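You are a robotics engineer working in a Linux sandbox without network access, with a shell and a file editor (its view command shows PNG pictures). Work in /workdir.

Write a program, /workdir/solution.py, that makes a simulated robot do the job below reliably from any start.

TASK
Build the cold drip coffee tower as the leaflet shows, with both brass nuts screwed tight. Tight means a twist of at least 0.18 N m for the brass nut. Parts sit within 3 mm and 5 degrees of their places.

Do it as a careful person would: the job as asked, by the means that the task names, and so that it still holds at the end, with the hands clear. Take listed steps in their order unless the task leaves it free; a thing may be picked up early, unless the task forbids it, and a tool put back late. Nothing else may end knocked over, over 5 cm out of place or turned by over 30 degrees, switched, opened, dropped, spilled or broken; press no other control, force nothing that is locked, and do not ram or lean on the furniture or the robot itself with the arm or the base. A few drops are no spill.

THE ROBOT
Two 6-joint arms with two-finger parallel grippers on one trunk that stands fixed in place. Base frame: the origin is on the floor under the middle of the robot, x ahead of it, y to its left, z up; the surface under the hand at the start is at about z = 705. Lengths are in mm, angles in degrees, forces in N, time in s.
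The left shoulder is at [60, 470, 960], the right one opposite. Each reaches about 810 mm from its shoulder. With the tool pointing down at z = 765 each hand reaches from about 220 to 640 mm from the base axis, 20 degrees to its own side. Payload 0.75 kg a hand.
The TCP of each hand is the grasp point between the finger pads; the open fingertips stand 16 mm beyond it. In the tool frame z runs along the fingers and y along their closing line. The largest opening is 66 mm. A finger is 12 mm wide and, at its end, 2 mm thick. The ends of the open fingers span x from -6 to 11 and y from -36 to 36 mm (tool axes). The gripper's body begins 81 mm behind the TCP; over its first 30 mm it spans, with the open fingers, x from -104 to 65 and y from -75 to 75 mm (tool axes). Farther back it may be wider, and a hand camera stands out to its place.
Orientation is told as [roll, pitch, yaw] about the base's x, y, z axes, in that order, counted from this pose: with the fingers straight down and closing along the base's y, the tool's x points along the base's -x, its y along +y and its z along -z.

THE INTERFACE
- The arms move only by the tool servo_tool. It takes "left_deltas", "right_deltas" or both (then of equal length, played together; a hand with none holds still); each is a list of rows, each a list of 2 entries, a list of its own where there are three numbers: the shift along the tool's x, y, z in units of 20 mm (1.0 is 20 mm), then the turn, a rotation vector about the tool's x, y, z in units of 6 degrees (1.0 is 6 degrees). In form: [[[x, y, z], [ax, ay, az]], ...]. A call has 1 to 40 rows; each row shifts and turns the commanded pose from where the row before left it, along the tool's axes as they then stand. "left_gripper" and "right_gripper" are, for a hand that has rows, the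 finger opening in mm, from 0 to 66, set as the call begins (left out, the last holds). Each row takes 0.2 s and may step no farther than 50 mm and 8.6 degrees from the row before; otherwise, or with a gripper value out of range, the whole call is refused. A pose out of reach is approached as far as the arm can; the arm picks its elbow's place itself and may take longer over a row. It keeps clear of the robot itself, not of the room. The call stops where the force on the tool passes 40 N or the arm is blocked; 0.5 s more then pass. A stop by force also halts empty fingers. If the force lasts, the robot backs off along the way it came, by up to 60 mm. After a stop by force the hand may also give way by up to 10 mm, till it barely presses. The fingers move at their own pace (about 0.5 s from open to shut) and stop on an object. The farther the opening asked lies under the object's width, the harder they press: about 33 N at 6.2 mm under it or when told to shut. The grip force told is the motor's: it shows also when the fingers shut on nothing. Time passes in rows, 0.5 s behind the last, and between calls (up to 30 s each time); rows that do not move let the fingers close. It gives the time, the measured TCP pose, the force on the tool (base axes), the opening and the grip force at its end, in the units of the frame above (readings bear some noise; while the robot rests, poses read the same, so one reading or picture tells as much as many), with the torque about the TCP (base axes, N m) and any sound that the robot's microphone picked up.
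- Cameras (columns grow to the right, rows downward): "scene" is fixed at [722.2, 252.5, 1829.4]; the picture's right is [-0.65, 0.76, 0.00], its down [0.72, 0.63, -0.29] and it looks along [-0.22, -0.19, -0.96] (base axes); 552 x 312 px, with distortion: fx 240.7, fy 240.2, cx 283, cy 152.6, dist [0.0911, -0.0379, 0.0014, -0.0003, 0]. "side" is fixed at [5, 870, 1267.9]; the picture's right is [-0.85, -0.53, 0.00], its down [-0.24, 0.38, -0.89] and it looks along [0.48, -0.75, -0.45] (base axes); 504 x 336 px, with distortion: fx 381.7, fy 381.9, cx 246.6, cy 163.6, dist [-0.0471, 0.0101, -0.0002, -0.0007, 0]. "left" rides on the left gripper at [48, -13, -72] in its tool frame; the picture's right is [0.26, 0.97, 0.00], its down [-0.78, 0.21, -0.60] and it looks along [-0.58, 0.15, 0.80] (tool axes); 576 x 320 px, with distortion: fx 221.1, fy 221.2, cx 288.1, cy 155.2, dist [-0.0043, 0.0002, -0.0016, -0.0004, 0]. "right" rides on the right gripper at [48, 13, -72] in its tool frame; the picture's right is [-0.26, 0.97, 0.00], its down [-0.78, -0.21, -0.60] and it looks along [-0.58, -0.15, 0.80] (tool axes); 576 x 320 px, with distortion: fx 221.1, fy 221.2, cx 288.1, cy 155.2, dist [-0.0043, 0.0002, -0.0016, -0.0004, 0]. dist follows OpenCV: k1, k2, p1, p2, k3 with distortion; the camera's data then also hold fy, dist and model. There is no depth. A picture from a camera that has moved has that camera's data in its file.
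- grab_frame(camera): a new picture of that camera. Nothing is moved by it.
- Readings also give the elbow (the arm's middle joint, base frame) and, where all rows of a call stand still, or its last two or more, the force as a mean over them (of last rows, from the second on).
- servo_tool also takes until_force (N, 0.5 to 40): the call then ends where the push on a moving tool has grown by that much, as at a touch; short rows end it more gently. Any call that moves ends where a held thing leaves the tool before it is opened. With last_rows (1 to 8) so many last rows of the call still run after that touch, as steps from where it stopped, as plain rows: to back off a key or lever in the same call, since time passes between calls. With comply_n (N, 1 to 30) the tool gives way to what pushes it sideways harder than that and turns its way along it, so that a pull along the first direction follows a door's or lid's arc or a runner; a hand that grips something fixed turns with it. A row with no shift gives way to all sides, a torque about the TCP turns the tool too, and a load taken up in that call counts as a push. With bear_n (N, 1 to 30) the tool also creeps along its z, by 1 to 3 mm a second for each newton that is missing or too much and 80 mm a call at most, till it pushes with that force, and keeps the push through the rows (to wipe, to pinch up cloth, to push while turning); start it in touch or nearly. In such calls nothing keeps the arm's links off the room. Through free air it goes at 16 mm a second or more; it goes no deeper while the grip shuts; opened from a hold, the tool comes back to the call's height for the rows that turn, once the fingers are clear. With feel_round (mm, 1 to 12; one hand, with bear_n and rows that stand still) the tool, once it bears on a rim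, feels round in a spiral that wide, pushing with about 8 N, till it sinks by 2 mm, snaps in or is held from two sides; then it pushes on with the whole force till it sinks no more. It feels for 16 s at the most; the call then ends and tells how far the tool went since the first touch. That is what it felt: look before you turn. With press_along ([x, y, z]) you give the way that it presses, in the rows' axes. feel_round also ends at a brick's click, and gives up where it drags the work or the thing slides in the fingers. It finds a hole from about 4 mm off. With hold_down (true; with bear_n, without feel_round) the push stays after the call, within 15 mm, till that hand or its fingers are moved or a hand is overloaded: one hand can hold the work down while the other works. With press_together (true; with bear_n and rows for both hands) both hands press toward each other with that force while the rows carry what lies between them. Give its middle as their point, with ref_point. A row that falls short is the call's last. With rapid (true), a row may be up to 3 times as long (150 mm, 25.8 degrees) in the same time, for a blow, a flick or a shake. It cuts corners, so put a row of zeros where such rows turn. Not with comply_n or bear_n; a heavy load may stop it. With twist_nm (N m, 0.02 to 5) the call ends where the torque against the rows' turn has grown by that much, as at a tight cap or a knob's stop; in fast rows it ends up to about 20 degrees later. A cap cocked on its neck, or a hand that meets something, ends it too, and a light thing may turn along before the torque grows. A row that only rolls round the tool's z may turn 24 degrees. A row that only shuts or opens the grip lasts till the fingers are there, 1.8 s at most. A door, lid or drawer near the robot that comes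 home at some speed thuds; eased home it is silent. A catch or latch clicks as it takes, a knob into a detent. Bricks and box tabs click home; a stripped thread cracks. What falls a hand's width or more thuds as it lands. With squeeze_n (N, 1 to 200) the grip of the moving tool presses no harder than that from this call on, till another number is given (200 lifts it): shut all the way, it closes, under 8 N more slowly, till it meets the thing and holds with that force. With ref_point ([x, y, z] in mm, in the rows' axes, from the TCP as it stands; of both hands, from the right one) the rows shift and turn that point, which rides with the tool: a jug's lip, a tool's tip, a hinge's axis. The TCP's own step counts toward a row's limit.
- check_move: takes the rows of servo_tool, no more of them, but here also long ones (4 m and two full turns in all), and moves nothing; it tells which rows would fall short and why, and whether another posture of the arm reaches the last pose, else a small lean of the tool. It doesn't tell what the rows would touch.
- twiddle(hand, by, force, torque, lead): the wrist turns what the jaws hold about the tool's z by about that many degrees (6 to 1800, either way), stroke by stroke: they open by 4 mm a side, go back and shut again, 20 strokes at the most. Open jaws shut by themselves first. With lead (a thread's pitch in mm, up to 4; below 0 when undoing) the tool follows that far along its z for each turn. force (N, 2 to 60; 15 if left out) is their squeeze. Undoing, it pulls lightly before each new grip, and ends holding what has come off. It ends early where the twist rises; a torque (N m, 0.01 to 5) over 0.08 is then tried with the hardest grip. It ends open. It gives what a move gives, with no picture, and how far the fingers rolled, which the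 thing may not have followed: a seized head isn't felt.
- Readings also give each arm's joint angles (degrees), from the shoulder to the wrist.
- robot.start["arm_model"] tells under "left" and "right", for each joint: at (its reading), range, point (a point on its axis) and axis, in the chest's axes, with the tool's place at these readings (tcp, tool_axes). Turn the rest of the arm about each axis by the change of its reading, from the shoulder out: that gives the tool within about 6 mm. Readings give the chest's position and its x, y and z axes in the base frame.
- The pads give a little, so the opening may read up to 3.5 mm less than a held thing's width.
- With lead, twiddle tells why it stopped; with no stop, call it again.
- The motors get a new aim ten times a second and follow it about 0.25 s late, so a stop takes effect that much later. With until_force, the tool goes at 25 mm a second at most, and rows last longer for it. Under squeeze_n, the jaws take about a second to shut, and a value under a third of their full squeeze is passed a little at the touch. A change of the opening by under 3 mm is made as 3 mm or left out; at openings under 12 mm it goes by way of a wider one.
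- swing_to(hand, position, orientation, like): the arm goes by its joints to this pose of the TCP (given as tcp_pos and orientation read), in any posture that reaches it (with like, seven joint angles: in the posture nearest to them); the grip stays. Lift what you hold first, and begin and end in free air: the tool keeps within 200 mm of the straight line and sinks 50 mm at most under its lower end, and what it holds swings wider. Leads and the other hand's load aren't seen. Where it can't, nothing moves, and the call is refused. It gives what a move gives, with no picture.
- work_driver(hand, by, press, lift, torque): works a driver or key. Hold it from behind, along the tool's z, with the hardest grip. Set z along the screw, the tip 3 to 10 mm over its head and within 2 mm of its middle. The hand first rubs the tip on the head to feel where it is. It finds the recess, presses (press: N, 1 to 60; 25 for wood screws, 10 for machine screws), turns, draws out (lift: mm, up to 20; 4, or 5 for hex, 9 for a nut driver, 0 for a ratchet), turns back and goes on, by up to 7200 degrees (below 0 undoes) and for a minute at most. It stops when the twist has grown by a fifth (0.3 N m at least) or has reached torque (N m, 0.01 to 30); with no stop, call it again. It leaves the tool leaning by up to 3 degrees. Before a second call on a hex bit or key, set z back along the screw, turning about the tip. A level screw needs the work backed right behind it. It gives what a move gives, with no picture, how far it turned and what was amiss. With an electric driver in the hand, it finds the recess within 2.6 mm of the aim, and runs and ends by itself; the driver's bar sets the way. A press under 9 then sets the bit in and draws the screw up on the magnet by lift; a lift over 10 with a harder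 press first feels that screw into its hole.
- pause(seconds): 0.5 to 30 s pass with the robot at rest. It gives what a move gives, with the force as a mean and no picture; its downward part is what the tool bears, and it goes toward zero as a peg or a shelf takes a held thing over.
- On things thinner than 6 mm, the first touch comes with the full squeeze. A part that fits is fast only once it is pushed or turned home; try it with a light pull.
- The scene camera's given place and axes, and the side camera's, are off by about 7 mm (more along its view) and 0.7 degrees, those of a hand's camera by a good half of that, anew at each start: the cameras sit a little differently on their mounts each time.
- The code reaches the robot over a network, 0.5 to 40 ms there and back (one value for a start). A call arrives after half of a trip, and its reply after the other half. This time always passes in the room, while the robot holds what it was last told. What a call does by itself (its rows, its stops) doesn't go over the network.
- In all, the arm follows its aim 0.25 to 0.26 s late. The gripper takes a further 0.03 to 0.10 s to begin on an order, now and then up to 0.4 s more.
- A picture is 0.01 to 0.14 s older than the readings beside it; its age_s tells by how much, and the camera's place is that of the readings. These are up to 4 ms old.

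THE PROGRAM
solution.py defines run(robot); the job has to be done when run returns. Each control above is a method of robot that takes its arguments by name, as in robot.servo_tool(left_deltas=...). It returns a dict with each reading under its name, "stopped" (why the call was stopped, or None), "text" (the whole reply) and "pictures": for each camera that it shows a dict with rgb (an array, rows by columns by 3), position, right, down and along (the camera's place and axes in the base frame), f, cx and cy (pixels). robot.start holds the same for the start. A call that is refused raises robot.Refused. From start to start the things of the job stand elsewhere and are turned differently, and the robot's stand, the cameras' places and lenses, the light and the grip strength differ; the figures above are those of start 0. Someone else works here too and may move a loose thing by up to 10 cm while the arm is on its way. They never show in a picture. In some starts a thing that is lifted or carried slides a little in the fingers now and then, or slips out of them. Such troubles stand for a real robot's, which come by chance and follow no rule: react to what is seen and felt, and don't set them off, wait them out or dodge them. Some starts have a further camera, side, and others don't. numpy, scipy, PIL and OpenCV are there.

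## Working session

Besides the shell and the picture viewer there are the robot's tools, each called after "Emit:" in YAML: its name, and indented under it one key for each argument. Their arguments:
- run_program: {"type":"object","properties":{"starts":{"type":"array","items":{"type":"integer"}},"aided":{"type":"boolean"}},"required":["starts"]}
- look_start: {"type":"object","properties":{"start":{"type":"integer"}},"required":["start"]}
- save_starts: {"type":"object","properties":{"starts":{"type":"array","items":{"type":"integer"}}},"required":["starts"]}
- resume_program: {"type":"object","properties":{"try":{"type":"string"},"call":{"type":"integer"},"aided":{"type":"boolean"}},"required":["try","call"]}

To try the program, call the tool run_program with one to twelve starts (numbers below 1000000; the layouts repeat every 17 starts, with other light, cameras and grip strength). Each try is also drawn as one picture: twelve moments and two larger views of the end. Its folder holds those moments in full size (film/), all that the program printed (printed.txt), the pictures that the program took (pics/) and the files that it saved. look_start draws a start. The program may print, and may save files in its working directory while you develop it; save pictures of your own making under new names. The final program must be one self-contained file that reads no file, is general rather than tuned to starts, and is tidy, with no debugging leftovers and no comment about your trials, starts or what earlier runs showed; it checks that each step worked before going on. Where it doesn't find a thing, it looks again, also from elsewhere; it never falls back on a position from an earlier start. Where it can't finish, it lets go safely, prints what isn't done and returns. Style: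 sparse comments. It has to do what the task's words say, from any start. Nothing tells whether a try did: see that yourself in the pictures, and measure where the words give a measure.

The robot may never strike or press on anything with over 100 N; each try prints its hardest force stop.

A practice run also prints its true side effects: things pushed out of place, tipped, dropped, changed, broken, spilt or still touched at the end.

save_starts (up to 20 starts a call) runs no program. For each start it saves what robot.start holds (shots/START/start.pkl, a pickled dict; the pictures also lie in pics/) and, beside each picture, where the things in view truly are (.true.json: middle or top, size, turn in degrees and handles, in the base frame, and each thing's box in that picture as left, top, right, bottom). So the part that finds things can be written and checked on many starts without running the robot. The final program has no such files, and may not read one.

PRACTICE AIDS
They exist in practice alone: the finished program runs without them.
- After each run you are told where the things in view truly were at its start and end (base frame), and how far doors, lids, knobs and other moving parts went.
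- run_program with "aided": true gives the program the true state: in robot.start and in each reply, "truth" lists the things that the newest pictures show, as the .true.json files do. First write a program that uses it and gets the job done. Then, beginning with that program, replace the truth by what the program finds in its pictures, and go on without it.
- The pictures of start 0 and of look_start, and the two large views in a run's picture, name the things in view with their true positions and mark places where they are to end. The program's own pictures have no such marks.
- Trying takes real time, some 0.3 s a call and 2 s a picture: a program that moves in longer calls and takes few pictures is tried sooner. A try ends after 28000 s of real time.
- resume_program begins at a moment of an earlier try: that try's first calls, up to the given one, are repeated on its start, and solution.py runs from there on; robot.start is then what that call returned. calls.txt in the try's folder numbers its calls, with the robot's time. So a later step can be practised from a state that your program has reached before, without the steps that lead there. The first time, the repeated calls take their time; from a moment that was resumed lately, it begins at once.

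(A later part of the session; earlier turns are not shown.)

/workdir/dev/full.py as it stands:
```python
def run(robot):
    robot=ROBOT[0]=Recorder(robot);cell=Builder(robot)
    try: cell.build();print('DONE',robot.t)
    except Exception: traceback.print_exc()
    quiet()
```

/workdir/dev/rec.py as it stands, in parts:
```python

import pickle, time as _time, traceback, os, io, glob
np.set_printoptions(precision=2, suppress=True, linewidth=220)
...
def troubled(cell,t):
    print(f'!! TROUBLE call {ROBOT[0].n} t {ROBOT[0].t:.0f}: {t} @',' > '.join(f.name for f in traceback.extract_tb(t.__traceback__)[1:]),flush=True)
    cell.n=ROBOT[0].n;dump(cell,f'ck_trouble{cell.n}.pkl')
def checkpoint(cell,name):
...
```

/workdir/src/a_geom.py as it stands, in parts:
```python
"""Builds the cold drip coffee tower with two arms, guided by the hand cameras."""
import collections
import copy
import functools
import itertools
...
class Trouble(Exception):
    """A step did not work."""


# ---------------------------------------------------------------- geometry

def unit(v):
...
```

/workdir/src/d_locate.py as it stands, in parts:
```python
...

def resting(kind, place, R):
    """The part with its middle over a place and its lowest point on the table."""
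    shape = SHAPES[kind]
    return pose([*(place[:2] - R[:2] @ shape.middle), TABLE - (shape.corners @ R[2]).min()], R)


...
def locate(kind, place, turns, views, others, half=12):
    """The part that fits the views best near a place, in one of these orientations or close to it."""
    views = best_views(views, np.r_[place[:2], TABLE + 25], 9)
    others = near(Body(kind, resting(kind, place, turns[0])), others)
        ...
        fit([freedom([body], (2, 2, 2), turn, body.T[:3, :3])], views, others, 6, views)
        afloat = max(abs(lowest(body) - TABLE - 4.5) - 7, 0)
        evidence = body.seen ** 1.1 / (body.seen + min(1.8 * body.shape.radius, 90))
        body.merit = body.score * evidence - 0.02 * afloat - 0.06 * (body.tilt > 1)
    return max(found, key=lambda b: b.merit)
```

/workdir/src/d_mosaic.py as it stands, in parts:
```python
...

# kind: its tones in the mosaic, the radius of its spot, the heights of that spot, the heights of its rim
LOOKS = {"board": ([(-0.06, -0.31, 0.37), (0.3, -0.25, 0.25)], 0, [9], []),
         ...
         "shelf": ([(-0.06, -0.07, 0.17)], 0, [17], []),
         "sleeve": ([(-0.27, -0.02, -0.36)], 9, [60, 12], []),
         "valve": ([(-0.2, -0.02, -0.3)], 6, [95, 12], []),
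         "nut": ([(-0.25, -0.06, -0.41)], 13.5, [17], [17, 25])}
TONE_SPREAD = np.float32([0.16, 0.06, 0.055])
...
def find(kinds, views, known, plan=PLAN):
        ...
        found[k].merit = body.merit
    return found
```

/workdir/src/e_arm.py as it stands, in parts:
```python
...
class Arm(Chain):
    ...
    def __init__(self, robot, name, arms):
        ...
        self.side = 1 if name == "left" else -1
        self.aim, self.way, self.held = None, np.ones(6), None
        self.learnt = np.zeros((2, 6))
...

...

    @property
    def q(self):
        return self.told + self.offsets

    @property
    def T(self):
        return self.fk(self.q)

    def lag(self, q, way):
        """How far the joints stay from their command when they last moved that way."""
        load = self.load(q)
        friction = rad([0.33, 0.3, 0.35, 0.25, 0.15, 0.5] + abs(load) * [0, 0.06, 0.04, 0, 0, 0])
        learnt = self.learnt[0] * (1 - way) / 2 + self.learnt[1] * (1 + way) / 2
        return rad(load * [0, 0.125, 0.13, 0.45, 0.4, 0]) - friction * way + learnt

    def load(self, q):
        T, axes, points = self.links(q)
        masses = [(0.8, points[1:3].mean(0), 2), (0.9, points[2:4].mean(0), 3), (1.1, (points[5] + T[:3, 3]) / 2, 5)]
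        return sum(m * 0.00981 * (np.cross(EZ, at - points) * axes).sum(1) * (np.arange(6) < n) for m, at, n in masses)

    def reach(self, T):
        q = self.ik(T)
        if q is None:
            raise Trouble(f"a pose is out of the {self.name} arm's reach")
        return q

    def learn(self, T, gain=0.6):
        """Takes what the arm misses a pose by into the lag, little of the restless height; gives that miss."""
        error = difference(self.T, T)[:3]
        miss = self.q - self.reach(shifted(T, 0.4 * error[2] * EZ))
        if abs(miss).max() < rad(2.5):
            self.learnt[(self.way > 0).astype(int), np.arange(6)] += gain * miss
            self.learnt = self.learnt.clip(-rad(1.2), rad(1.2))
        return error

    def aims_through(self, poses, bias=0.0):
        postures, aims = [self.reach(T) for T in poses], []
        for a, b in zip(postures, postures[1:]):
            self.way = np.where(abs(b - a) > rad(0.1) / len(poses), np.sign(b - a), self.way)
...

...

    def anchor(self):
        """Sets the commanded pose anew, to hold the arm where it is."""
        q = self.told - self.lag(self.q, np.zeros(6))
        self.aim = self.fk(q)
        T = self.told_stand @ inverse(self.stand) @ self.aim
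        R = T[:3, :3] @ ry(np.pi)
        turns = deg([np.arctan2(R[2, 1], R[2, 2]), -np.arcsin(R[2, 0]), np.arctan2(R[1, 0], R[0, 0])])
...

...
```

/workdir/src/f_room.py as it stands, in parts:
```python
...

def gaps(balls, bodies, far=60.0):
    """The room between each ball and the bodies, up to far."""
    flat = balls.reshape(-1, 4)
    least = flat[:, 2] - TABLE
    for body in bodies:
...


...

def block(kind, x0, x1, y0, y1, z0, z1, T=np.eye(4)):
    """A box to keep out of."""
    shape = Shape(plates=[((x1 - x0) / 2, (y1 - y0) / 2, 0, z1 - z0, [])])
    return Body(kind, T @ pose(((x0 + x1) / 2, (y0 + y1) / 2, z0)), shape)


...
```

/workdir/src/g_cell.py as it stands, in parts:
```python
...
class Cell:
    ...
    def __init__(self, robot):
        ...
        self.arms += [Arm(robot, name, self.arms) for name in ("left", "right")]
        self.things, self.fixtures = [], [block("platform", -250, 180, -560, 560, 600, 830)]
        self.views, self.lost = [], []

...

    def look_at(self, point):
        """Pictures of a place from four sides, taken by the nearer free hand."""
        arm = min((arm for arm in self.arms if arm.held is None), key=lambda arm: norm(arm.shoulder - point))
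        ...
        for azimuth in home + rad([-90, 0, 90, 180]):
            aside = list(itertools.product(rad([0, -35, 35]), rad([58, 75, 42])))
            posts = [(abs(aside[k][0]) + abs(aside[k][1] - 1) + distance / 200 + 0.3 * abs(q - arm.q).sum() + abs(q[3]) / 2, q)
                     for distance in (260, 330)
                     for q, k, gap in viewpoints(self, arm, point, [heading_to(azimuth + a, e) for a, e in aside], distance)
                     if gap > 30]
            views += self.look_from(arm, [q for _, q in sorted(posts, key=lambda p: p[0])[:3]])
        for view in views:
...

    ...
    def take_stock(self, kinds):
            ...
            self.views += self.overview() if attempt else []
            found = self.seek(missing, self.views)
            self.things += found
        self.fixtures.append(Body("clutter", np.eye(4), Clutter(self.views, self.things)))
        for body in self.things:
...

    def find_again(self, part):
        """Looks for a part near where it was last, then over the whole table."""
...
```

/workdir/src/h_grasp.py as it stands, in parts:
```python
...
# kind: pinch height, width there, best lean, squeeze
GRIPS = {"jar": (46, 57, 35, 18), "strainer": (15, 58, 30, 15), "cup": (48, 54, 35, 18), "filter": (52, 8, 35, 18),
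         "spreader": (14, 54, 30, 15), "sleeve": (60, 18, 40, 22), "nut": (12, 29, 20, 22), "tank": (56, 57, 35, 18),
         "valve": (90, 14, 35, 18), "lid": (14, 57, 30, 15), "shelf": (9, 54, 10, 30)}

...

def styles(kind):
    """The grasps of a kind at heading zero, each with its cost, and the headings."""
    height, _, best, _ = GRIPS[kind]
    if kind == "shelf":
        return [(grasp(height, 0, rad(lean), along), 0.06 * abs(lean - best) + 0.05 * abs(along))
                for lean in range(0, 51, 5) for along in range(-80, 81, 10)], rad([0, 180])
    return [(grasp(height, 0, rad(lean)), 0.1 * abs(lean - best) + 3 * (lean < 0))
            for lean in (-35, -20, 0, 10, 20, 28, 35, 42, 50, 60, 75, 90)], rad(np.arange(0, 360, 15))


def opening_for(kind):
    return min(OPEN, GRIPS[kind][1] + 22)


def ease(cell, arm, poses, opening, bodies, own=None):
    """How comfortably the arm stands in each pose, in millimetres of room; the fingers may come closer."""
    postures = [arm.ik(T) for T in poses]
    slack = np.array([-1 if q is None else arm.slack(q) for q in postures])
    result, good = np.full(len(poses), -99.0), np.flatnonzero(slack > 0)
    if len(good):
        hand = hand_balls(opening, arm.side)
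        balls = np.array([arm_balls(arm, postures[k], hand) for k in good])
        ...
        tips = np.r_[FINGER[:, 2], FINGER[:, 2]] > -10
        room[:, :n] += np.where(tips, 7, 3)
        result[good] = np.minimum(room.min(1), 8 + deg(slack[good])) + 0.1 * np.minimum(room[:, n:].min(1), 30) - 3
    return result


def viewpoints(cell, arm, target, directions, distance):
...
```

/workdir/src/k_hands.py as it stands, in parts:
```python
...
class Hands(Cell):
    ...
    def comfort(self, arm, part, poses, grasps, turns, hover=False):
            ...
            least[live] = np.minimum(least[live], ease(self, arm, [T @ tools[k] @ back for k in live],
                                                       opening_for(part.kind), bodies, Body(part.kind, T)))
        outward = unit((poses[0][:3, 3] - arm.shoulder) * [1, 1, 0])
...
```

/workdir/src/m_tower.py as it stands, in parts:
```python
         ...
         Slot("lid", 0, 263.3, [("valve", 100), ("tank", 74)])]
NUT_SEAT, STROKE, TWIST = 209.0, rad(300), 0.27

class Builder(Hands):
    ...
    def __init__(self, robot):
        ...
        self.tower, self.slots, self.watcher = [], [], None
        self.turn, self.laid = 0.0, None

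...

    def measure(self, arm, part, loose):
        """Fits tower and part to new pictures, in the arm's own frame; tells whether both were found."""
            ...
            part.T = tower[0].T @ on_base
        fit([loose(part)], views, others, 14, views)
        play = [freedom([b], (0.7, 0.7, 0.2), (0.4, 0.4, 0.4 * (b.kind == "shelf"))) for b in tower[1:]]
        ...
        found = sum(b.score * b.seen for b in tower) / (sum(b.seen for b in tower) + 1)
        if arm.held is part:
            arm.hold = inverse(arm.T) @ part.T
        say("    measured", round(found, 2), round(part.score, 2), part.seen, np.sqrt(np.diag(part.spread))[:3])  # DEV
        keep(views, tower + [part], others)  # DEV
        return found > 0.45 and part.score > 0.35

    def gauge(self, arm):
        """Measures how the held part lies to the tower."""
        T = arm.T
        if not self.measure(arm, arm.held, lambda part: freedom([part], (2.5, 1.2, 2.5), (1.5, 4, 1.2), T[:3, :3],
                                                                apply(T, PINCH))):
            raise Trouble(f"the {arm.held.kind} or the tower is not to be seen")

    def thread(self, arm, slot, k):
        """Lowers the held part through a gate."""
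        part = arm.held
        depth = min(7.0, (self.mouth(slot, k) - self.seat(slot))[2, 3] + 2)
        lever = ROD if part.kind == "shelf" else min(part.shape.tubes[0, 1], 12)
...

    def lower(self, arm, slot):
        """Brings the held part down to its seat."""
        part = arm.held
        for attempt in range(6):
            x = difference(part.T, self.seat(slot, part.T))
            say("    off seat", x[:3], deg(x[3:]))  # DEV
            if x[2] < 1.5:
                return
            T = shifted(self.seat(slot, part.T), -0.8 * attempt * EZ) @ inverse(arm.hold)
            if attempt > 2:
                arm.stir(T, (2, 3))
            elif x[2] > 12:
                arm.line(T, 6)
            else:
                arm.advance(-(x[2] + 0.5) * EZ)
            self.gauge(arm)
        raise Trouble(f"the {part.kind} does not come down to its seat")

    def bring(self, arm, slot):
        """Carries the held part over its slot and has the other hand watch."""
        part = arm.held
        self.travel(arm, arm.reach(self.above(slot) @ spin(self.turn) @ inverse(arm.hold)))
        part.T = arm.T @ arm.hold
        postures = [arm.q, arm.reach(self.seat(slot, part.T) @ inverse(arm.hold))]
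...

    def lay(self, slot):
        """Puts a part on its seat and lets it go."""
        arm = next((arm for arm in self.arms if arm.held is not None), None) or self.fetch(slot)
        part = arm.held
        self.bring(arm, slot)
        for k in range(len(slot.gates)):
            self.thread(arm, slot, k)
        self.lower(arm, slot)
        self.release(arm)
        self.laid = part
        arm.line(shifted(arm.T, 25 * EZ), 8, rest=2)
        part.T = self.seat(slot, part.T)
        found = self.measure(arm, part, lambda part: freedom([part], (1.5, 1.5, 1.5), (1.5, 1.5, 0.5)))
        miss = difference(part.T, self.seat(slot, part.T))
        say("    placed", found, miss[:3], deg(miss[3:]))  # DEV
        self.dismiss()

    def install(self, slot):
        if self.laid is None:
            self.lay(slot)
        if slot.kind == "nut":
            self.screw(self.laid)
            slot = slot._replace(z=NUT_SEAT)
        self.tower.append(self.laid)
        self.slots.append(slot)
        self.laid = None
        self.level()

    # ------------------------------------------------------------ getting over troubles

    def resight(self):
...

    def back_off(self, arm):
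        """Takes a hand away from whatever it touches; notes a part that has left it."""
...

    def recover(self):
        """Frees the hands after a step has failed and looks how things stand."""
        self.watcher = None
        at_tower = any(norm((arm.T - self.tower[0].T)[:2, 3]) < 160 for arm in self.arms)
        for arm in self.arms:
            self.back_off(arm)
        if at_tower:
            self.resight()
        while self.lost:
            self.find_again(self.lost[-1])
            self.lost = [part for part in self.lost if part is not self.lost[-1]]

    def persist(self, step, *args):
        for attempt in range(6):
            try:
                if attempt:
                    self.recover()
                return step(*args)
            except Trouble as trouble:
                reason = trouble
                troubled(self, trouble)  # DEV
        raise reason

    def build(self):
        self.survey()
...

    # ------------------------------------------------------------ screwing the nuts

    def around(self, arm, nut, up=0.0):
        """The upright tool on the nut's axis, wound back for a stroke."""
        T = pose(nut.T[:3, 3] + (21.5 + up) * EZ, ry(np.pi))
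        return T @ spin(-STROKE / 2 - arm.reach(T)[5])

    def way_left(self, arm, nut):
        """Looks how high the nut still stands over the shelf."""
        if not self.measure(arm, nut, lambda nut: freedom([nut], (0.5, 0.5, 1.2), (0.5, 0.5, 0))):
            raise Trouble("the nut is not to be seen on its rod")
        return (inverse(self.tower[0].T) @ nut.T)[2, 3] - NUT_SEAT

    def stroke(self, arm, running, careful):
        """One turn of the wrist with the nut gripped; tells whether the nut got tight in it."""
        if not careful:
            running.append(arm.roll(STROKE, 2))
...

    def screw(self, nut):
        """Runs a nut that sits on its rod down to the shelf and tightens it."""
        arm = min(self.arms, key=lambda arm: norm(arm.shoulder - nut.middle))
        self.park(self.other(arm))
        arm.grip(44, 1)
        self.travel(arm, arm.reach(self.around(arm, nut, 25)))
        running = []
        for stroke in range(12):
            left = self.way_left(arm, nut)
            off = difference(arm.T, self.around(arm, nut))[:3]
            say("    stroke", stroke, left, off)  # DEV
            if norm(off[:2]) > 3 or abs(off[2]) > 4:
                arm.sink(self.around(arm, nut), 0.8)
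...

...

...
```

View /workdir/v/a.png

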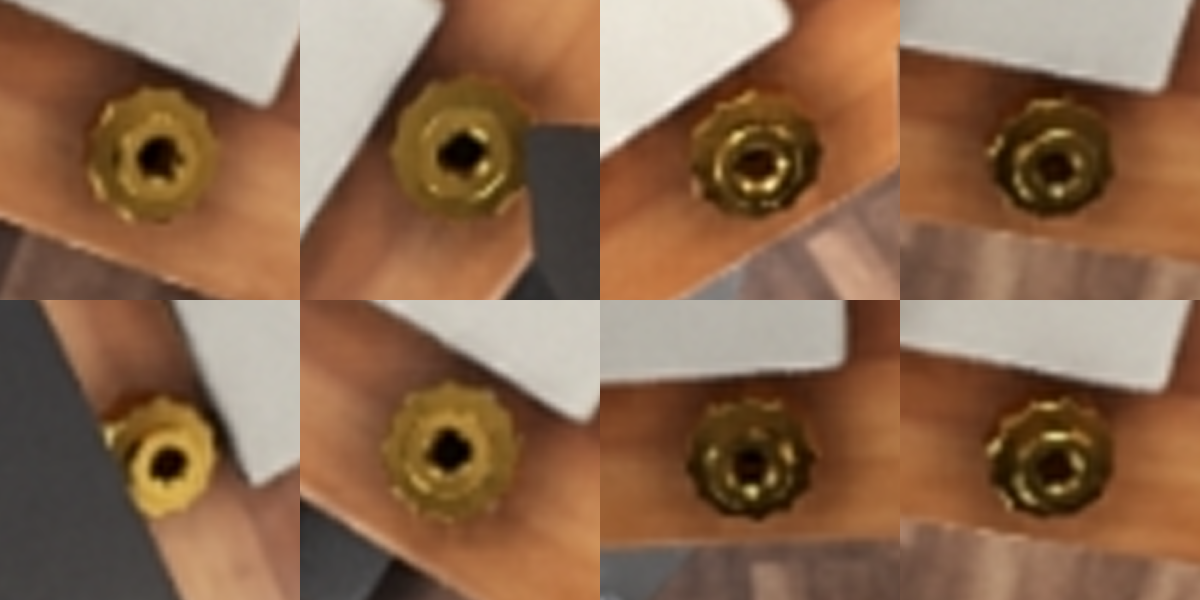

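```bash
cd /workdir && cp -r src src_old6 && cat > /tmp/e.py <<'E'
exec(open('tools/ed.py').read())
# ---- detector: floors, thoroughness
sub('src/d_locate.py',
'''def resting(kind, place, R):
    """The part with its middle over a place and its lowest point on the table."""
    shape = SHAPES[kind]
    return pose([*(place[:2] - R[:2] @ shape.middle), TABLE - (shape.corners @ R[2]).min()], R)''',
'''def resting(kind, place, R):
    """The part with its middle over a place and its lowest point level with it."""
    shape = SHAPES[kind]
    return pose([*(place[:2] - R[:2] @ shape.middle), place[2] - (shape.corners @ R[2]).min()], R)''',
'views = best_views(views, np.r_[place[:2], TABLE + 25], 9)','views = best_views(views, place + 25 * EZ, 9)',
'abs(lowest(body) - TABLE - 4.5)','abs(lowest(body) - place[2] - 4.5)',
'- 0.06 * (body.tilt > 1)','- 0.05 * (body.tilt > 1)')
sub('src/d_mosaic.py',
'"sleeve": ([(-0.27, -0.02, -0.36)], 9','"sleeve": ([(-0.27, -0.02, -0.36), DARK_BRASS], 9',
'"valve": ([(-0.2, -0.02, -0.3)], 6','"valve": ([(-0.2, -0.02, -0.3), DARK_BRASS], 6',
'"nut": ([(-0.25, -0.06, -0.41)], 13.5','"nut": ([(-0.25, -0.06, -0.41), DARK_BRASS], 13.5',
'# kind: its tones in the mosaic','DARK_BRASS = (-0.65, -0.03, -0.39)\n# kind: its tones in the mosaic')
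put('src/d_mosaic.py','search','''
def search(kind, plan, floor, image_at, views, others, count, sure):
    """The bodies of a kind that fit the pictures best, as many as wanted and found."""
    taken = [b for b in others if floor == TABLE or b.middle[2] > floor + 60]
    places = list(itertools.islice(proposals(kind, plan, image_at, taken), 2 * count + 3))
    found = []
    for turns in (leanings(0, 12, 24), leanings(38, 52, 66, 80, 94, 108, 180)):
        for place, turn, like in places:
            if not any(b.merit > sure and covers(b, place) for b in found):
                found.append(locate(kind, np.r_[place, floor], [rz(turn)] if SHAPES[kind].plates else turns, views, others))
                found[-1].merit += 0.6 * like
        best = []
        for body in sorted(found, key=lambda b: -b.merit):
            if not any(clashes(b, body) for b in best + others if (b.kind == "board") == (kind == "board")):
                best.append(body)
        best = best[:count]
        if SHAPES[kind].plates or len(best) == count and best[-1].merit > sure:
            break
    search.log.append((kind, [round(b.merit, 2) for b in best], sorted([round(b.merit, 2) for b in found if b not in best and not any(norm(b.middle - c.middle) < 30 for c in best)])[-1:]))  # DEV
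    return [b for b in best if b.merit > UNSURE]
''',0)
put('src/d_mosaic.py','find','''
def find(kinds, views, known, plan=PLAN, floor=TABLE, sure=SURE):
    """Finds things of these kinds that rest at about one height among the known ones."""
    image_at = functools.cache(lambda z: mosaic(views, plan, floor + z))
    found = []
    for kind in LOOKS:
        if kind in kinds:
            found += search(kind, plan, floor, image_at, views, known + found, kinds.count(kind), sure)
    for k, body in enumerate(found):
        others = known + found[:k] + found[k + 1:]
        finer = locate(body.kind, np.r_[body.middle[:2], floor], [body.T[:3, :3]], views, others, 4)
        found[k] = stood_up(finer, views, others) if floor == TABLE else finer
        found[k].merit, found[k].floor = body.merit, floor
    return found


def patch(place, half):
    """The part of the plan round a place."""
    i, j = np.unravel_index(norm(PLAN - place[:2], axis=2).argmin(), PLAN.shape[:2])
    n = int(half / PITCH)
    return PLAN[max(i - n, 0):i + n, max(j - n, 0):j + n]
''',0)
# ---- arm
sub('src/e_arm.py',
'''    def anchor(self):
        """Sets the commanded pose anew, to hold the arm where it is."""
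        q = self.told - self.lag(self.q, np.zeros(6))
        self.aim = self.fk(q)
        T = self.told_stand @ inverse(self.stand) @ self.aim
''','''    def as_told(self, q):
        """The pose that holds this posture, as the robot itself reckons it."""
        return self.told_stand @ inverse(self.stand) @ self.command(q, np.zeros(6))

    def anchor(self):
        """Sets the commanded pose anew, to hold the arm where it is."""
        q = self.told - self.lag(self.q, np.zeros(6))
        self.aim, T = self.fk(q), self.as_told(self.q)
''',
'self.aim, self.way, self.held = None, np.ones(6), None','self.aim, self.way = None, np.ones(6)\n        self.held, self.hold, self.style, self.origin = None, None, None, None')
sub('src/f_room.py',
'''def gaps(balls, bodies, far=60.0):
    """The room between each ball and the bodies, up to far."""
    flat = balls.reshape(-1, 4)
    least = flat[:, 2] - TABLE''','''def gaps(balls, bodies, far=60.0, floor=TABLE):
    """The room between each ball and the bodies or the floor, up to far."""
    flat = balls.reshape(-1, 4)
    least = flat[:, 2] - floor''',
'''def block(kind, x0, x1, y0, y1, z0, z1, T=np.eye(4)):
    """A box to keep out of."""
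    shape = Shape(plates=[((x1 - x0) / 2, (y1 - y0) / 2, 0, z1 - z0, [])])
    return Body(kind, T @ pose(((x0 + x1) / 2, (y0 + y1) / 2, z0)), shape)
''','''# The robot's own platform and the feet of its shoulders.
TRUNK = [Body("trunk", pose((-35, 0, 600)), Shape(plates=[(215, 600, 0, 230, [])])),
         Body("trunk", pose((60, 0, 830), rz(np.pi / 2)), Shape([(0, 116, 0, 80, y) for y in (-470, 470)]))]
''')
sub('src/g_cell.py',
'''        self.things, self.fixtures = [], [block("platform", -250, 180, -560, 560, 600, 830)]
        self.views, self.lost = [], []''','''        self.things, self.fixtures, self.views = [], list(TRUNK), []
        self.lost, self.tried = [], []''',
'''    def look_at(self, point):
        """Pictures of a place''','''    def look_at(self, point, distance=260, elevations=(58, 75, 42)):
        """Pictures of a place''',
'''            aside = list(itertools.product(rad([0, -35, 35]), rad([58, 75, 42])))
            posts = [(abs(aside[k][0]) + abs(aside[k][1] - 1) + distance / 200 + 0.3 * abs(q - arm.q).sum() + abs(q[3]) / 2, q)
                     for distance in (260, 330)
                     for q, k, gap in viewpoints(self, arm, point, [heading_to(azimuth + a, e) for a, e in aside], distance)
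                     if gap > 30]
''','''            aside = np.array(list(itertools.product(rad([0, -35, 35]), rad(elevations))))
            directions = [heading_to(azimuth + a, e) for a, e in aside]
            posts = [(abs(aside[k] - aside[0]).sum() + more / 200 + 0.3 * abs(q - arm.q).sum() + abs(q[3]) / 2, q)
                     for more in (0, 70) for q, k, gap in viewpoints(self, arm, point, directions, distance + more)
                     if gap > 30]
''')
put('src/g_cell.py','seek','''
    def look_closer(self, body):
        return self.look_at(body.middle, 165 + body.shape.radius, (45, 58, 32))

    def seek(self, kinds, views):
        """Finds things of these kinds on the table and looks closer at those in doubt."""
        found = find(kinds, views, self.things)
        say("  seek", [(b.kind, b.middle.round(), round(deg(b.tilt)), round(b.merit, 2)) for b in found if len(kinds) < 5 or b.merit < 1.5])  # DEV
        self.things += found
        doubtful = [b for b in found if b.merit <= SURE]
        for body in doubtful:
            views += self.look_closer(body)
        self.things = [b for b in self.things if b not in doubtful]
        self.things += [b for b in find([b.kind for b in doubtful], views, self.things) if b.merit > LIKELY]
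        say("  again", [(b.kind, b.middle.round(), round(deg(b.tilt)), round(b.merit, 2)) for b in self.things if b not in found])  # DEV
''')
sub('src/g_cell.py','''            found = self.seek(missing, self.views)
            self.things += found
''','''            self.seek(missing, self.views)
''')
put('src/g_cell.py','find_again','''
    def find_again(self, part, floors=()):
        """Looks for a part near where it was last, on the table or at these heights, then over the whole table."""
        others, last = [b for b in self.things if b is not part], part.middle

        def best(views, plans):
            found = [b for plan, floor in plans for b in find([part.kind], views, others, plan, floor, np.inf)]
            say("  found", [(b.kind, b.middle.round(), round(deg(b.tilt)), round(b.merit, 2)) for b in found])  # DEV
            return max(found, key=lambda b: b.merit, default=None)

        views = self.look_at(np.r_[last[:2], np.mean([TABLE, *floors]) + 30])
        for plan, enough in ((patch(last, 170 + part.shape.radius), LIKELY), (PLAN, 1.0)):
            if plan is PLAN:
                views += self.overview()
            guess = best(views, [(plan, TABLE)] + [(patch(last, 130), floor) for floor in floors]) if views else None
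            if guess is not None:
                part.T = guess.T
                views += self.look_closer(guess)
                heights = [floor for floor in (TABLE, *floors) if abs(floor - guess.floor) < 40]
                guess = best(views, [(patch(guess.middle, 50 + part.shape.radius), floor) for floor in heights])
            keep(views, [guess] * (guess is not None), others)  # DEV
            if guess is not None and guess.merit > enough:
                part.T = guess.T
                if part.kind in ("sleeve", "shelf") and part.T[2, 2] < 0:
                    part.T = part.T @ pose(2 * part.shape.middle, rx(np.pi))
                return
        part.T = shifted(part.T, last - part.middle)
        raise Trouble(f"the {part.kind} is nowhere to be seen")
''')
# ---- grasps
sub('src/h_grasp.py','"strainer": (15, 58','"strainer": (17, 58','"spreader": (14, 54','"spreader": (16, 54','"lid": (14, 57, 30, 15), "shelf": (9, 54, 10, 30)}','"lid": (16, 57, 30, 15), "shelf": (9, 54, 10, 30)}\nStyle = collections.namedtuple("Style", "grasps costs turns width opening")')
put('src/h_grasp.py','styles','''
def styles(kind):
    """A kind's grasps at heading zero: those for building, and spare ones for moving a part to a handier pose."""
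    height, width, best, _ = GRIPS[kind]

    def style(choices, step, width, opening):
        grasps, costs = zip(*choices)
        return Style(grasps, np.array(costs), rad(np.arange(0, 360, step)), width, min(opening, OPEN))

    if kind == "shelf":
        across = [(grasp(height, 0, rad(lean), along), 0.06 * abs(lean - best) + 0.05 * abs(along))
                  for lean in range(0, 51, 5) for along in range(-80, 81, 10)]
        by_rim = [(pose((0, -22.2, 4), rx(rad(roll))) @ grasp(5, heading, rad(lean)), 0.1 * (roll + abs(lean)))
                  for roll in range(0, 41, 5) for heading in (0, np.pi) for lean in (0, 15, 30)]
        return style(across, 180, width, OPEN), style(by_rim, 180, 11.5, 24)
    upright = [(grasp(height, 0, rad(lean)), 0.1 * abs(lean - best) + 3 * (lean < 0))
               for lean in (-35, -20, 0, 10, 20, 28, 35, 42, 50, 60, 75, 90)]
    deep = min(height, SHAPES[kind].height - 10.5)
    any_way = [(grasp(height if abs(lean) < 90 else deep, 0, rad(lean)), 0) for lean in range(-175, 180, 10)]
    return style(upright, 15, width, width + 22), style(any_way, 15, width, width + 22)
''',0)
put('src/h_grasp.py','opening_for','',0)
sub('src/h_grasp.py','''        room[:, :n] += np.where(tips, 7, 3)
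''','''        room[:, :n] += np.where(tips, 7, 3)
        for k in np.flatnonzero((balls[:, :len(hand), 0].min(1) < 235) & (room.min(1) > -5)):
            told = carried(arm.as_told(postures[good[k]]), hand)
            room[k, :len(hand)] = np.minimum(room[k, :len(hand)], gaps(told, TRUNK, floor=0) - 4)
''')
E
python /tmp/e.py && cat > src/k_hands.py.new <<'E'


# ---------------------------------------------------------------- picking and setting down

HOVER = pose((12, 0, -65))
Plan = collections.namedtuple("Plan", "merit part arm style grasp goal")


class Hands(Cell):
    """Picks things up and lets them go."""

    def comfort(self, arm, part, style, chosen, poses, picking=False):
        """For each chosen grasp, the best turn about the part's axis and the ease with the part at all these poses."""
        tools = [spin(a) @ style.grasps[k] for k in chosen for a in style.turns]
        stations = [(T, np.eye(4)) for T in poses] + [(poses[0], HOVER)] * picking
        bodies, least = self.obstacles(part), np.full(len(tools), 14.0)
        for T, back in stations:
            live = np.flatnonzero(least > -8)
            least[live] = np.minimum(least[live], ease(self, arm, [T @ tools[k] @ back for k in live],
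                                                       style.opening, bodies, Body(part.kind, T)))
        outward = unit((poses[0][:3, 3] - arm.shoulder) * [1, 1, 0])
        least += [0.8 * (poses[0] @ G)[:3, 0] @ -outward for G in tools]
        for tried, k in itertools.product(self.tried * picking, np.flatnonzero(least > 0)):
            x = difference(poses[0] @ tools[k], tried)
            least[k] *= 0.4 if norm(x[:3]) < 20 and norm(x[3:]) < rad(22) else 1
        least = least.reshape(len(chosen), -1)
        return style.turns[least.argmax(1)], least.max(1)

    def planner(self, part, style):
        """Gives a function that finds the best way to take the part through goal poses."""
        every, lifted = np.arange(len(style.grasps)), [part.T, shifted(part.T, 45 * EZ)]
        picks = [(arm, *self.comfort(arm, part, style, every, lifted, picking=True)) for arm in self.arms]

        def plan(goals):
            plans = [Plan(-99, part, None, style, None, None)]
            for arm, here, first in picks:
                live = np.flatnonzero(first > -2)
                if len(live):
                    there, second = self.comfort(arm, part, style, live, goals)
                    worst = np.minimum(first[live], second)
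                    k = np.argmax(worst + 3 * np.minimum(worst - 4, 0) + 0.15 * (first[live] + second) - style.costs[live])
                    plans.append(Plan(worst[k], part, arm, style, spin(here[live[k]]) @ style.grasps[live[k]],
                                      goals[0] @ spin(there[k] - here[live[k]])))
            return max(plans, key=lambda p: p.merit)

        return plan

    def refit(self, part, view):
        """Places a resting part anew by one picture; tells whether it is still about there."""
        before = part.T
        loose = part.tilt > rad(2)
        axes = part.T[:3, :3]
        fit([freedom([part], (3, 3, 1.2), (0, 0, 0)),
             freedom([part], (0, 0, 0), (3 if loose else 0.5,) * 2 + (1.5 * (part.kind == "shelf"),), axes)],
            [view], self.things, 14, [view])
        say("    refit", part.kind, part.middle - apply(before, part.shape.middle), round(part.score, 2), part.seen)  # DEV
        keep([view], [part], self.things)  # DEV
        if part.score < 0.35:
            part.T = before
        return part.score >= 0.35

    def pick(self, plan, lift=45.0):
        _, part, arm, style, G, _ = plan
        self.park(self.other(arm))
        self.tried.append(part.T @ G)
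        arm.grip(style.opening, 1)
        self.travel(arm, arm.reach(part.T @ G @ HOVER))
        arm.send([], 1)
        arm.learn(part.T @ G @ HOVER)
        self.lost.append(part)
        if not self.refit(part, arm.look()):
            raise Trouble(f"the {part.kind} is not where it was")
        tips = carried(part.T @ G, hand_balls(style.opening, arm.side))
        T = shifted(part.T @ G, np.clip(1 - gaps(tips, [], floor=lowest(part)).min(), 0, 4) * EZ)
        x = difference(arm.T, T @ HOVER)
        if norm(x[:3]) > 30 or norm(x[3:]) > rad(15):
            raise Trouble(f"the hand is not over the {part.kind}")
        arm.glide(T)
        for _ in range(2):
            if norm(arm.learn(T)) < 2:
                break
            arm.line(T @ pose((0, 0, -14)))
            arm.line(T, 6, T @ pose((0, 0, -14)))
        say("    at grasp", difference(arm.T, T)[:3], (T - part.T @ G)[2, 3])  # DEV
        if norm(difference(arm.T, T)[:3]) > 6:
            raise Trouble(f"the hand does not get to the {part.kind}")
        arm.grip(0, 8, squeeze_n=GRIPS[part.kind][3])
        say("    opening", arm.opening)  # DEV
        if abs(arm.opening + 1.2 - style.width) > 3:
            raise Trouble(f"the fingers missed the {part.kind}")
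        arm.held, arm.hold, arm.style, arm.origin = part, inverse(arm.T) @ part.T, style, part.T
        self.lost.remove(part)
        arm.line(shifted(arm.T, lift * EZ), 8)

    def release(self, arm):
        part = arm.held
        part.T = arm.T @ arm.hold
        arm.grip(arm.style.opening, 3)
        arm.held = None

    def set_down(self, arm, goal):
        """Lets the held part go at a resting pose, where it may still settle."""
        T = shifted(goal @ inverse(arm.hold), 2 * EZ)
        self.travel(arm, arm.reach(shifted(T, 43 * EZ)))
        arm.glide(T)
        self.lost.append(arm.held)
        self.release(arm)
        arm.line(arm.T @ HOVER)

    def free_places(self, part):
        """A few places on the boards with room for a part, the best first."""
        edge = np.array([112, 160]) - min(part.shape.radius, 45)
        places = [np.r_[apply(b.T, p)[:2], TABLE + 9] for b in self.things if b.kind == "board"
                  for p in lattice(160, 16) if (abs(p[:2]) < edge).all()]
        places = np.array(places + [np.r_[part.middle[:2], lowest(part)]])
        bodies = [b for b in self.obstacles(part) if b.kind != "board"]
        room = np.min([gaps(np.c_[places + z * EZ, 0 * places[:, 0]], bodies, 110, floor=0) for z in (5, 40, 80)], axis=0)
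        reach = np.min([norm((places - arm.shoulder)[:, :2], axis=1) for arm in self.arms], axis=0)
        chosen = []
        for k in np.argsort(0.25 * abs(reach - 400) - room):
            if all(norm(places[k] - p) > 50 for p in chosen):
                chosen.append(places[k])
        return chosen[:6]

    def rearrangement(self, part, goals):
        """A plan that sets a part down upright, else on its side, else as it is, where it is easier to take on."""
        usual, spare = styles(part.kind)
        planners = [self.planner(part, style) for style in (usual, spare)]
        places, bodies, start = self.free_places(part), self.obstacles(part), part.T
        headings = rad(np.arange(0, 360, 45))
        if part.kind == "shelf":
            tiers = [[rz(a) @ levelled(start)[:3, :3] for a in rad([0, 30, -30, 60, -60, 90])]]
        else:
            tiers = [[np.eye(3)] * (part.kind != "valve")]
            tiers += [[rz(a) @ ry(rad(tilt)) for a in headings] for tilt in (78, 90) if part.tilt > rad(tilt + 25)]
            tiers += [[rz(a) @ start[:3, :3] for a in headings]]
        for turns, place in itertools.product(tiers, places):
            rests = [resting(part.kind, place, R) for R in turns]
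            rests = [T for T in rests if gaps(carried(shifted(T, 6 * EZ), part.shape.balls()), bodies).min() > 2]
            plans = [plan([T, shifted(T, 45 * EZ)]) for T in rests for plan in planners]
            for plan in sorted([p for p in plans if p.merit > 2], key=lambda p: -p.merit)[:3]:
                part.T = plan.goal
                onward = part.tilt > rad(115) or self.planner(part, usual)(goals).merit > 3
                part.T = start
                if onward:
                    return plan
        return None

E
sed -n '/    def post/,$p' src/k_hands.py >> src/k_hands.py.new && mv src/k_hands.py.new src/k_hands.py && cat > /tmp/e.py <<'E'
exec(open('tools/ed.py').read())
f='src/m_tower.py'
sub(f,'NUT_SEAT, STROKE, TWIST = 209.0, rad(300), 0.27','NUT_SEAT, STROKE = 209.0, rad(300)\nTWIST, SLIP_TWIST = 0.33, 0.24',
'        self.turn, self.laid = 0.0, None','        self.goal, self.laid, self.setbacks = None, None, 0',
'''        if arm.held is part:
            arm.hold = inverse(arm.T) @ part.T
        say("    measured"''','''        found = found > 0.45 and part.score > 0.35
        if found and arm.held is part:
            arm.hold = inverse(arm.T) @ part.T
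        say("    measured"''',
'round(found, 2), round(part.score, 2), part.seen, np','round(sum(b.score * b.seen for b in tower) / (sum(b.seen for b in tower) + 1), 2), round(part.score, 2), part.seen, np',
'        return found > 0.45 and part.score > 0.35','        return found',
'def measure(self, arm, part, loose):','def measure(self, arm, part, loose, reach=14):',
'fit([loose(part)], views, others, 14, views)','fit([loose(part)], views, others, reach, views)')
put(f,'gauge','''
    def gauge(self, arm):
        """Measures how the held part lies to the tower, also after it has slid in the fingers."""
        axes, pinch = arm.T[:3, :3], apply(arm.T, PINCH)
        for wide in (1, 2.5):
            play = np.multiply([(2.5, 1.2, 2.5), (1.5, 4, 1.2)], [wide, 1, wide]) * [[1], [1]]
            play[1] = 1.5, 4 * wide, 1.2 * wide
            if self.measure(arm, arm.held, lambda part: freedom([part], *play, axes, pinch), int(14 * wide)):
                return
        raise Trouble(f"the {arm.held.kind} or the tower is not to be seen")
''')
sub(f,'''            play = np.multiply([(2.5, 1.2, 2.5), (1.5, 4, 1.2)], [wide, 1, wide]) * [[1], [1]]
            play[1] = 1.5, 4 * wide, 1.2 * wide
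''','''            play = (2.5 * wide, 1.2, 2.5 * wide), (1.5, 4 * wide, 1.2 * wide)
''')
put(f,'lower','''
    def lower(self, arm, slot):
        """Brings the held part down to its seat, or as near as the fingertips let it."""
        part, before = arm.held, np.inf
        for attempt in range(7):
            x = difference(part.T, self.seat(slot, part.T))
            say("    off seat", x[:3], deg(x[3:]))  # DEV
            if x[2] < 1.5 or x[2] < 4.5 and before < 7 and x[2] > before - 0.8:
                return
            T, before = shifted(self.seat(slot, part.T), -0.8 * attempt * EZ) @ inverse(arm.hold), x[2]
            if attempt > 3:
                arm.stir(T, (2, 3))
            elif x[2] > 12:
                arm.line(T, 6)
            else:
                arm.advance(-(x[2] + 0.5) * EZ)
            self.gauge(arm)
        raise Trouble(f"the {part.kind} does not come down to its seat")
''')
sub(f,'''        self.travel(arm, arm.reach(self.above(slot) @ spin(self.turn) @ inverse(arm.hold)))
''','''        self.travel(arm, arm.reach(self.above(slot, self.goal) @ inverse(arm.hold)))
''')
put(f,'fetch','''
    def over_slot(self, part, slot):
        """How far a part at its slot has to rise to be free of the tower."""
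        x = difference(self.above(slot), part.T)
        return max(x[2], 0) if norm(x[:2]) < 30 else 0

    def fetch(self, slot):
        """Picks up a part for the slot, after setting it down in a handier pose if need be; gives the arm."""
        goals = self.stations(slot)
        for _ in range(4):
            loose = [b for b in self.things if b.kind == slot.kind and b not in self.tower]
            plan = max((self.planner(b, styles(b.kind)[0])(goals) for b in loose), key=lambda p: p.merit)
            say(f"  {slot.kind} plan", plan.merit, plan.arm and plan.arm.name, plan.part.middle, deg(plan.part.tilt), plan.arm and plan.grasp[:3, 3], plan.arm and deg(angle(plan.grasp[:3, 2], -EZ)))  # DEV
            detour = self.rearrangement(plan.part, goals) if plan.merit < len(self.tried) else None
            if detour is None:
                break
            say("  detour", detour.merit, detour.arm.name, detour.goal[:3, 3], detour.goal[:3, 2], deg(angle(detour.grasp[:3, 2], -EZ)))  # DEV
            self.pick(detour, max(45, self.over_slot(detour.part, slot)))
            self.set_down(detour.arm, detour.goal)
            self.regain()
            self.tried = []
        if plan.merit < 0:
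            raise Trouble(f"no grasp takes the {slot.kind} to the tower")
        self.goal, self.setbacks = plan.goal, 0
        self.pick(plan, max(45, self.over_slot(plan.part, slot)))
        self.setbacks = 0
        return plan.arm

    def seated(self, part, slot):
        x = difference(part.T, self.seat(slot, part.T))
        say("    placed", x[:3], deg(x[3:]))  # DEV
        return norm(x[:2]) < 4.5 and -10 < x[2] < 3 and norm(x[3:]) < rad(5)
''')
sub(f,'''        self.goal, self.setbacks = plan.goal, 0
        self.pick(plan, max(45, self.over_slot(plan.part, slot)))
        self.setbacks = 0
''','''        self.goal = plan.goal
        self.pick(plan, max(45, self.over_slot(plan.part, slot)))
        self.setbacks = 0
''')
put(f,'lay','''
    def lay(self, slot):
        """Puts a part on its seat, lets it go and looks whether it has stayed there."""
        arm = next((arm for arm in self.arms if arm.held is not None), None) or self.fetch(slot)
        part = arm.held
        self.bring(arm, slot)
        for k in range(len(slot.gates)):
            self.thread(arm, slot, k)
        self.lower(arm, slot)
        self.release(arm)
        self.lost.append(part)
        for up in (22, 10):
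            arm.line(shifted(arm.T, up * EZ), 8, rest=2)
            part.T = self.seat(slot, part.T)
            if self.measure(arm, part, lambda b: freedom([b], (1.8, 1.8, 2.5), (2.5, 2.5, 0.5))) and self.seated(part, slot):
                self.laid = self.lost.pop()
                return
        raise Trouble(f"the {part.kind} does not sit right")
''')
put(f,'install','''
    def install(self, slot):
        if self.laid is None:
            self.lay(slot)
            self.dismiss()
        if slot.kind == "nut":
            self.screw(self.laid)
            slot = slot._replace(z=NUT_SEAT)
        self.tower.append(self.laid)
        self.slots.append(slot)
        self.laid, self.tried = None, []
        self.level()
''')
put(f,'back_off','''
    @property
    def slot(self):
        return STACK[min(len(self.slots), len(STACK) - 1)]

    def back_off(self, arm):
        """Takes a hand away from whatever it touches; notes a part that has left it."""
        arm.anchor()
        part = arm.held
        if part is not None:
            arm.send([], 4)
            part.T = arm.T @ arm.hold
            if abs(arm.opening + 1.2 - arm.style.width) > 5:
                say("  lost from the hand", part.kind, arm.opening, part.middle)  # DEV
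                arm.held = None
                self.lost.append(part)
            else:
                arm.line(shifted(arm.T, self.over_slot(part, self.slot) * EZ), 8)
        if arm.held is None and abs(arm.ik(arm.hand_pose(*PARK)) - arm.q).max() > rad(5):
            arm.grip(min(OPEN, arm.opening + 22 if part is None else arm.style.opening))
            away = shifted(arm.T @ pose((0, 0, -25)), 15 * EZ)
            if arm.ik(away) is not None:
                arm.line(away)

    def regain(self):
        """Finds the parts that are not where they were known to be, also on the tower."""
        while self.lost:
            part, slot, floors = self.lost[-1], self.slot, []
            if norm((part.T - self.tower[0].T)[:2, 3]) < 200:
                tops = [s.z + SHAPES[s.kind].height for s in self.slots if s.kind == "shelf" or s is self.slots[-1]]
                gates = [self.mouth(slot, k)[2, 3] - TABLE for k in range(len(slot.gates))]
                for z in [slot.z, 25] + tops + gates:
                    floors += [TABLE + z - 3] * all(abs(TABLE + z - 3 - floor) > 7 for floor in floors)
            self.find_again(part, floors)
            self.lost = [b for b in self.lost if b is not part]
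            if self.seated(part, slot):
                self.laid = part
''')
put(f,'recover','''
    def recover(self):
        """Frees the hands after a step has failed and looks how things stand; a hold that fails again is given up."""
        self.watcher, self.setbacks = None, self.setbacks + 1
        at_tower = any(norm((arm.T - self.tower[0].T)[:2, 3]) < 160 for arm in self.arms)
        for arm in self.arms:
            self.back_off(arm)
        if at_tower:
            self.resight()
        for arm in self.arms:
            if arm.held is not None and (self.setbacks > 2 or self.goal is None):
                self.set_down(arm, arm.origin)
        self.regain()
''')
sub(f,'''            self.pick(detour, max(45, self.over_slot(detour.part, slot)))
''','''            self.goal = None
            self.pick(detour, max(45, self.over_slot(detour.part, slot)))
''')
put(f,'persist','''
    def persist(self, step, *args):
        for attempt in range(9):
            try:
                if attempt:
                    self.recover()
                return step(*args)
            except MISHAPS as trouble:
                reason = trouble
                troubled(self, trouble)  # DEV
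        raise reason
''')
sub(f,'''    # ------------------------------------------------------------ screwing the nuts
''','''    def give_up(self):
        """Puts back what a hand holds and takes both hands away."""
        for arm in self.arms:
            with contextlib.suppress(*MISHAPS):
                self.back_off(arm)
                if arm.held is not None:
                    self.set_down(arm, arm.origin)
        for arm in self.arms:
            with contextlib.suppress(*MISHAPS):
                self.park(arm)

    # ------------------------------------------------------------ screwing the nuts
''','(21.5 + up) * EZ','(20 + up) * EZ')
put(f,'stroke','''
    def tighten(self, arm, idle, step):
        """Turns the gripped nut in steps till it holds, the pads slip or the stroke ends; gives the twist it bore."""
        twists, turned, width = [], 0.0, arm.opening
        while turned < STROKE:
            if not twists:
                start = arm.T
            turn = rad(10) if twists else step
            twist, turned = arm.roll(turn, 2) - idle, turned + turn
            if twist > TWIST:
                twist = (twist + arm.roll(rad(1), 3) - idle) / 2
            say("      twist", deg(turned), twist, arm.opening, (arm.T - start)[:2, 3])  # DEV
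            twists = twists + [twist] if twist > 0.09 else []
            slipping = len(twists) > 3 or abs(arm.opening - width) > 1.5 or norm((arm.T - start)[:2, 3]) > 3.5
            if twist > TWIST or twists and slipping:
                arm.roll(-rad(2))
                break
        return max(twists, default=0.0)
''')
put(f,'screw','''
    def screw(self, nut):
        """Runs a nut that sits on its rod down to the shelf and tightens it."""
        arm = min(self.arms, key=lambda arm: norm(arm.shoulder - nut.middle))
        self.park(self.other(arm))
        arm.grip(44, 1)
        self.travel(arm, arm.reach(self.around(arm, nut, 25)))
        idle, twists = [], []
        for stroke in range(16):
            left = self.way_left(arm, nut)
            off = difference(arm.T, self.around(arm, nut))[:3]
            say("    stroke", stroke, left, off)  # DEV
            if norm(off[:2]) > 2.5 or abs(off[2]) > 4:
                arm.sink(self.around(arm, nut), 0.8)
                arm.relax()
            else:
                arm.send([shifted(arm.aim, -off * [0.6, 0.6, 0.8])])
            arm.grip(0, 6, squeeze_n=200)
            if abs(arm.opening - 28) > 2.5:
                raise Trouble("the fingers missed the nut")
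            if left > 3.5 and stroke < 4:
                idle.append(arm.roll(STROKE, 2))
            else:
                twists.append(self.tighten(arm, np.median(idle or [0.12]), rad(30 if left > 2.2 else 20)))
            arm.grip(44, 2)
            if max(twists, default=0) > TWIST or sum(twist > SLIP_TWIST for twist in twists) > 2:
                arm.line(shifted(arm.T, 20 * EZ))
                left = self.way_left(arm, nut)
                say("    tight at", left, np.array(twists))  # DEV
                if left > 2.5:
                    raise Trouble("the nut jams above the shelf")
                return
            arm.roll(-STROKE / 2 - arm.q[5], 1)
        raise Trouble("the nut does not get tight")
''')
put(f,'way_left','''
    def way_left(self, arm, nut):
        """Looks how high the nut still stands over the shelf."""
        if not self.measure(arm, nut, lambda nut: freedom([nut], (0.5, 0.5, 1.2), (0.5, 0.5, 0))):
            if self.setbacks > 1:
                self.laid, self.lost = None, [nut]
            raise Trouble("the nut is not to be seen on its rod")
        return (inverse(self.tower[0].T) @ nut.T)[2, 3] - NUT_SEAT
''')
sub('src/a_geom.py','import collections\n','import collections\nimport contextlib\n','''    """A step did not work."""
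''','''    """A step did not work."""


MISHAPS = (Trouble, ValueError, cv2.error)
''')
open('src/y_run.py','w').write('''

def run(robot):
    builder = Builder(robot)
    try:
        builder.build()
    except MISHAPS as trouble:
        builder.give_up()
        print(f"Stopped: {trouble}. Not done: " + (", ".join(s.kind for s in STACK[len(builder.slots):]) or "parking"))
''')
sub('dev/rec.py',"""    cell.n=ROBOT[0].n;dump(cell,f'ck_trouble""","""    if not isinstance(t,Trouble): traceback.print_exception(t,file=sys.stdout)
    cell.n=ROBOT[0].n;dump(cell,f'ck_trouble""","import pickle, time","import sys, pickle, time")
open('dev/full.py','w').write('''def run(robot):
    robot=ROBOT[0]=Recorder(robot);cell=Builder(robot)
    try: cell.build();print('DONE',robot.t)
    except MISHAPS as t: traceback.print_exc(file=sys.stdout);cell.give_up();print('GAVE UP',t)
    except Exception: traceback.print_exc(file=sys.stdout)
    quiet()
''')
E
python /tmp/e.py && ./mk.sh dev/rec.py dev/full.py && python -m pyflakes solution.py 2>&1 | head; grep -n "opening_for\|self.turn\|block(" src/*.py
```

```text
python3.13: No module named pyflakes
src/d_fit.py:13:    return {b: np.block([[axes * shift, np.cross(turns.T, b.T[:3, 3] - pivot).T], [np.zeros((3, 3)), turns]])[:, used]
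```

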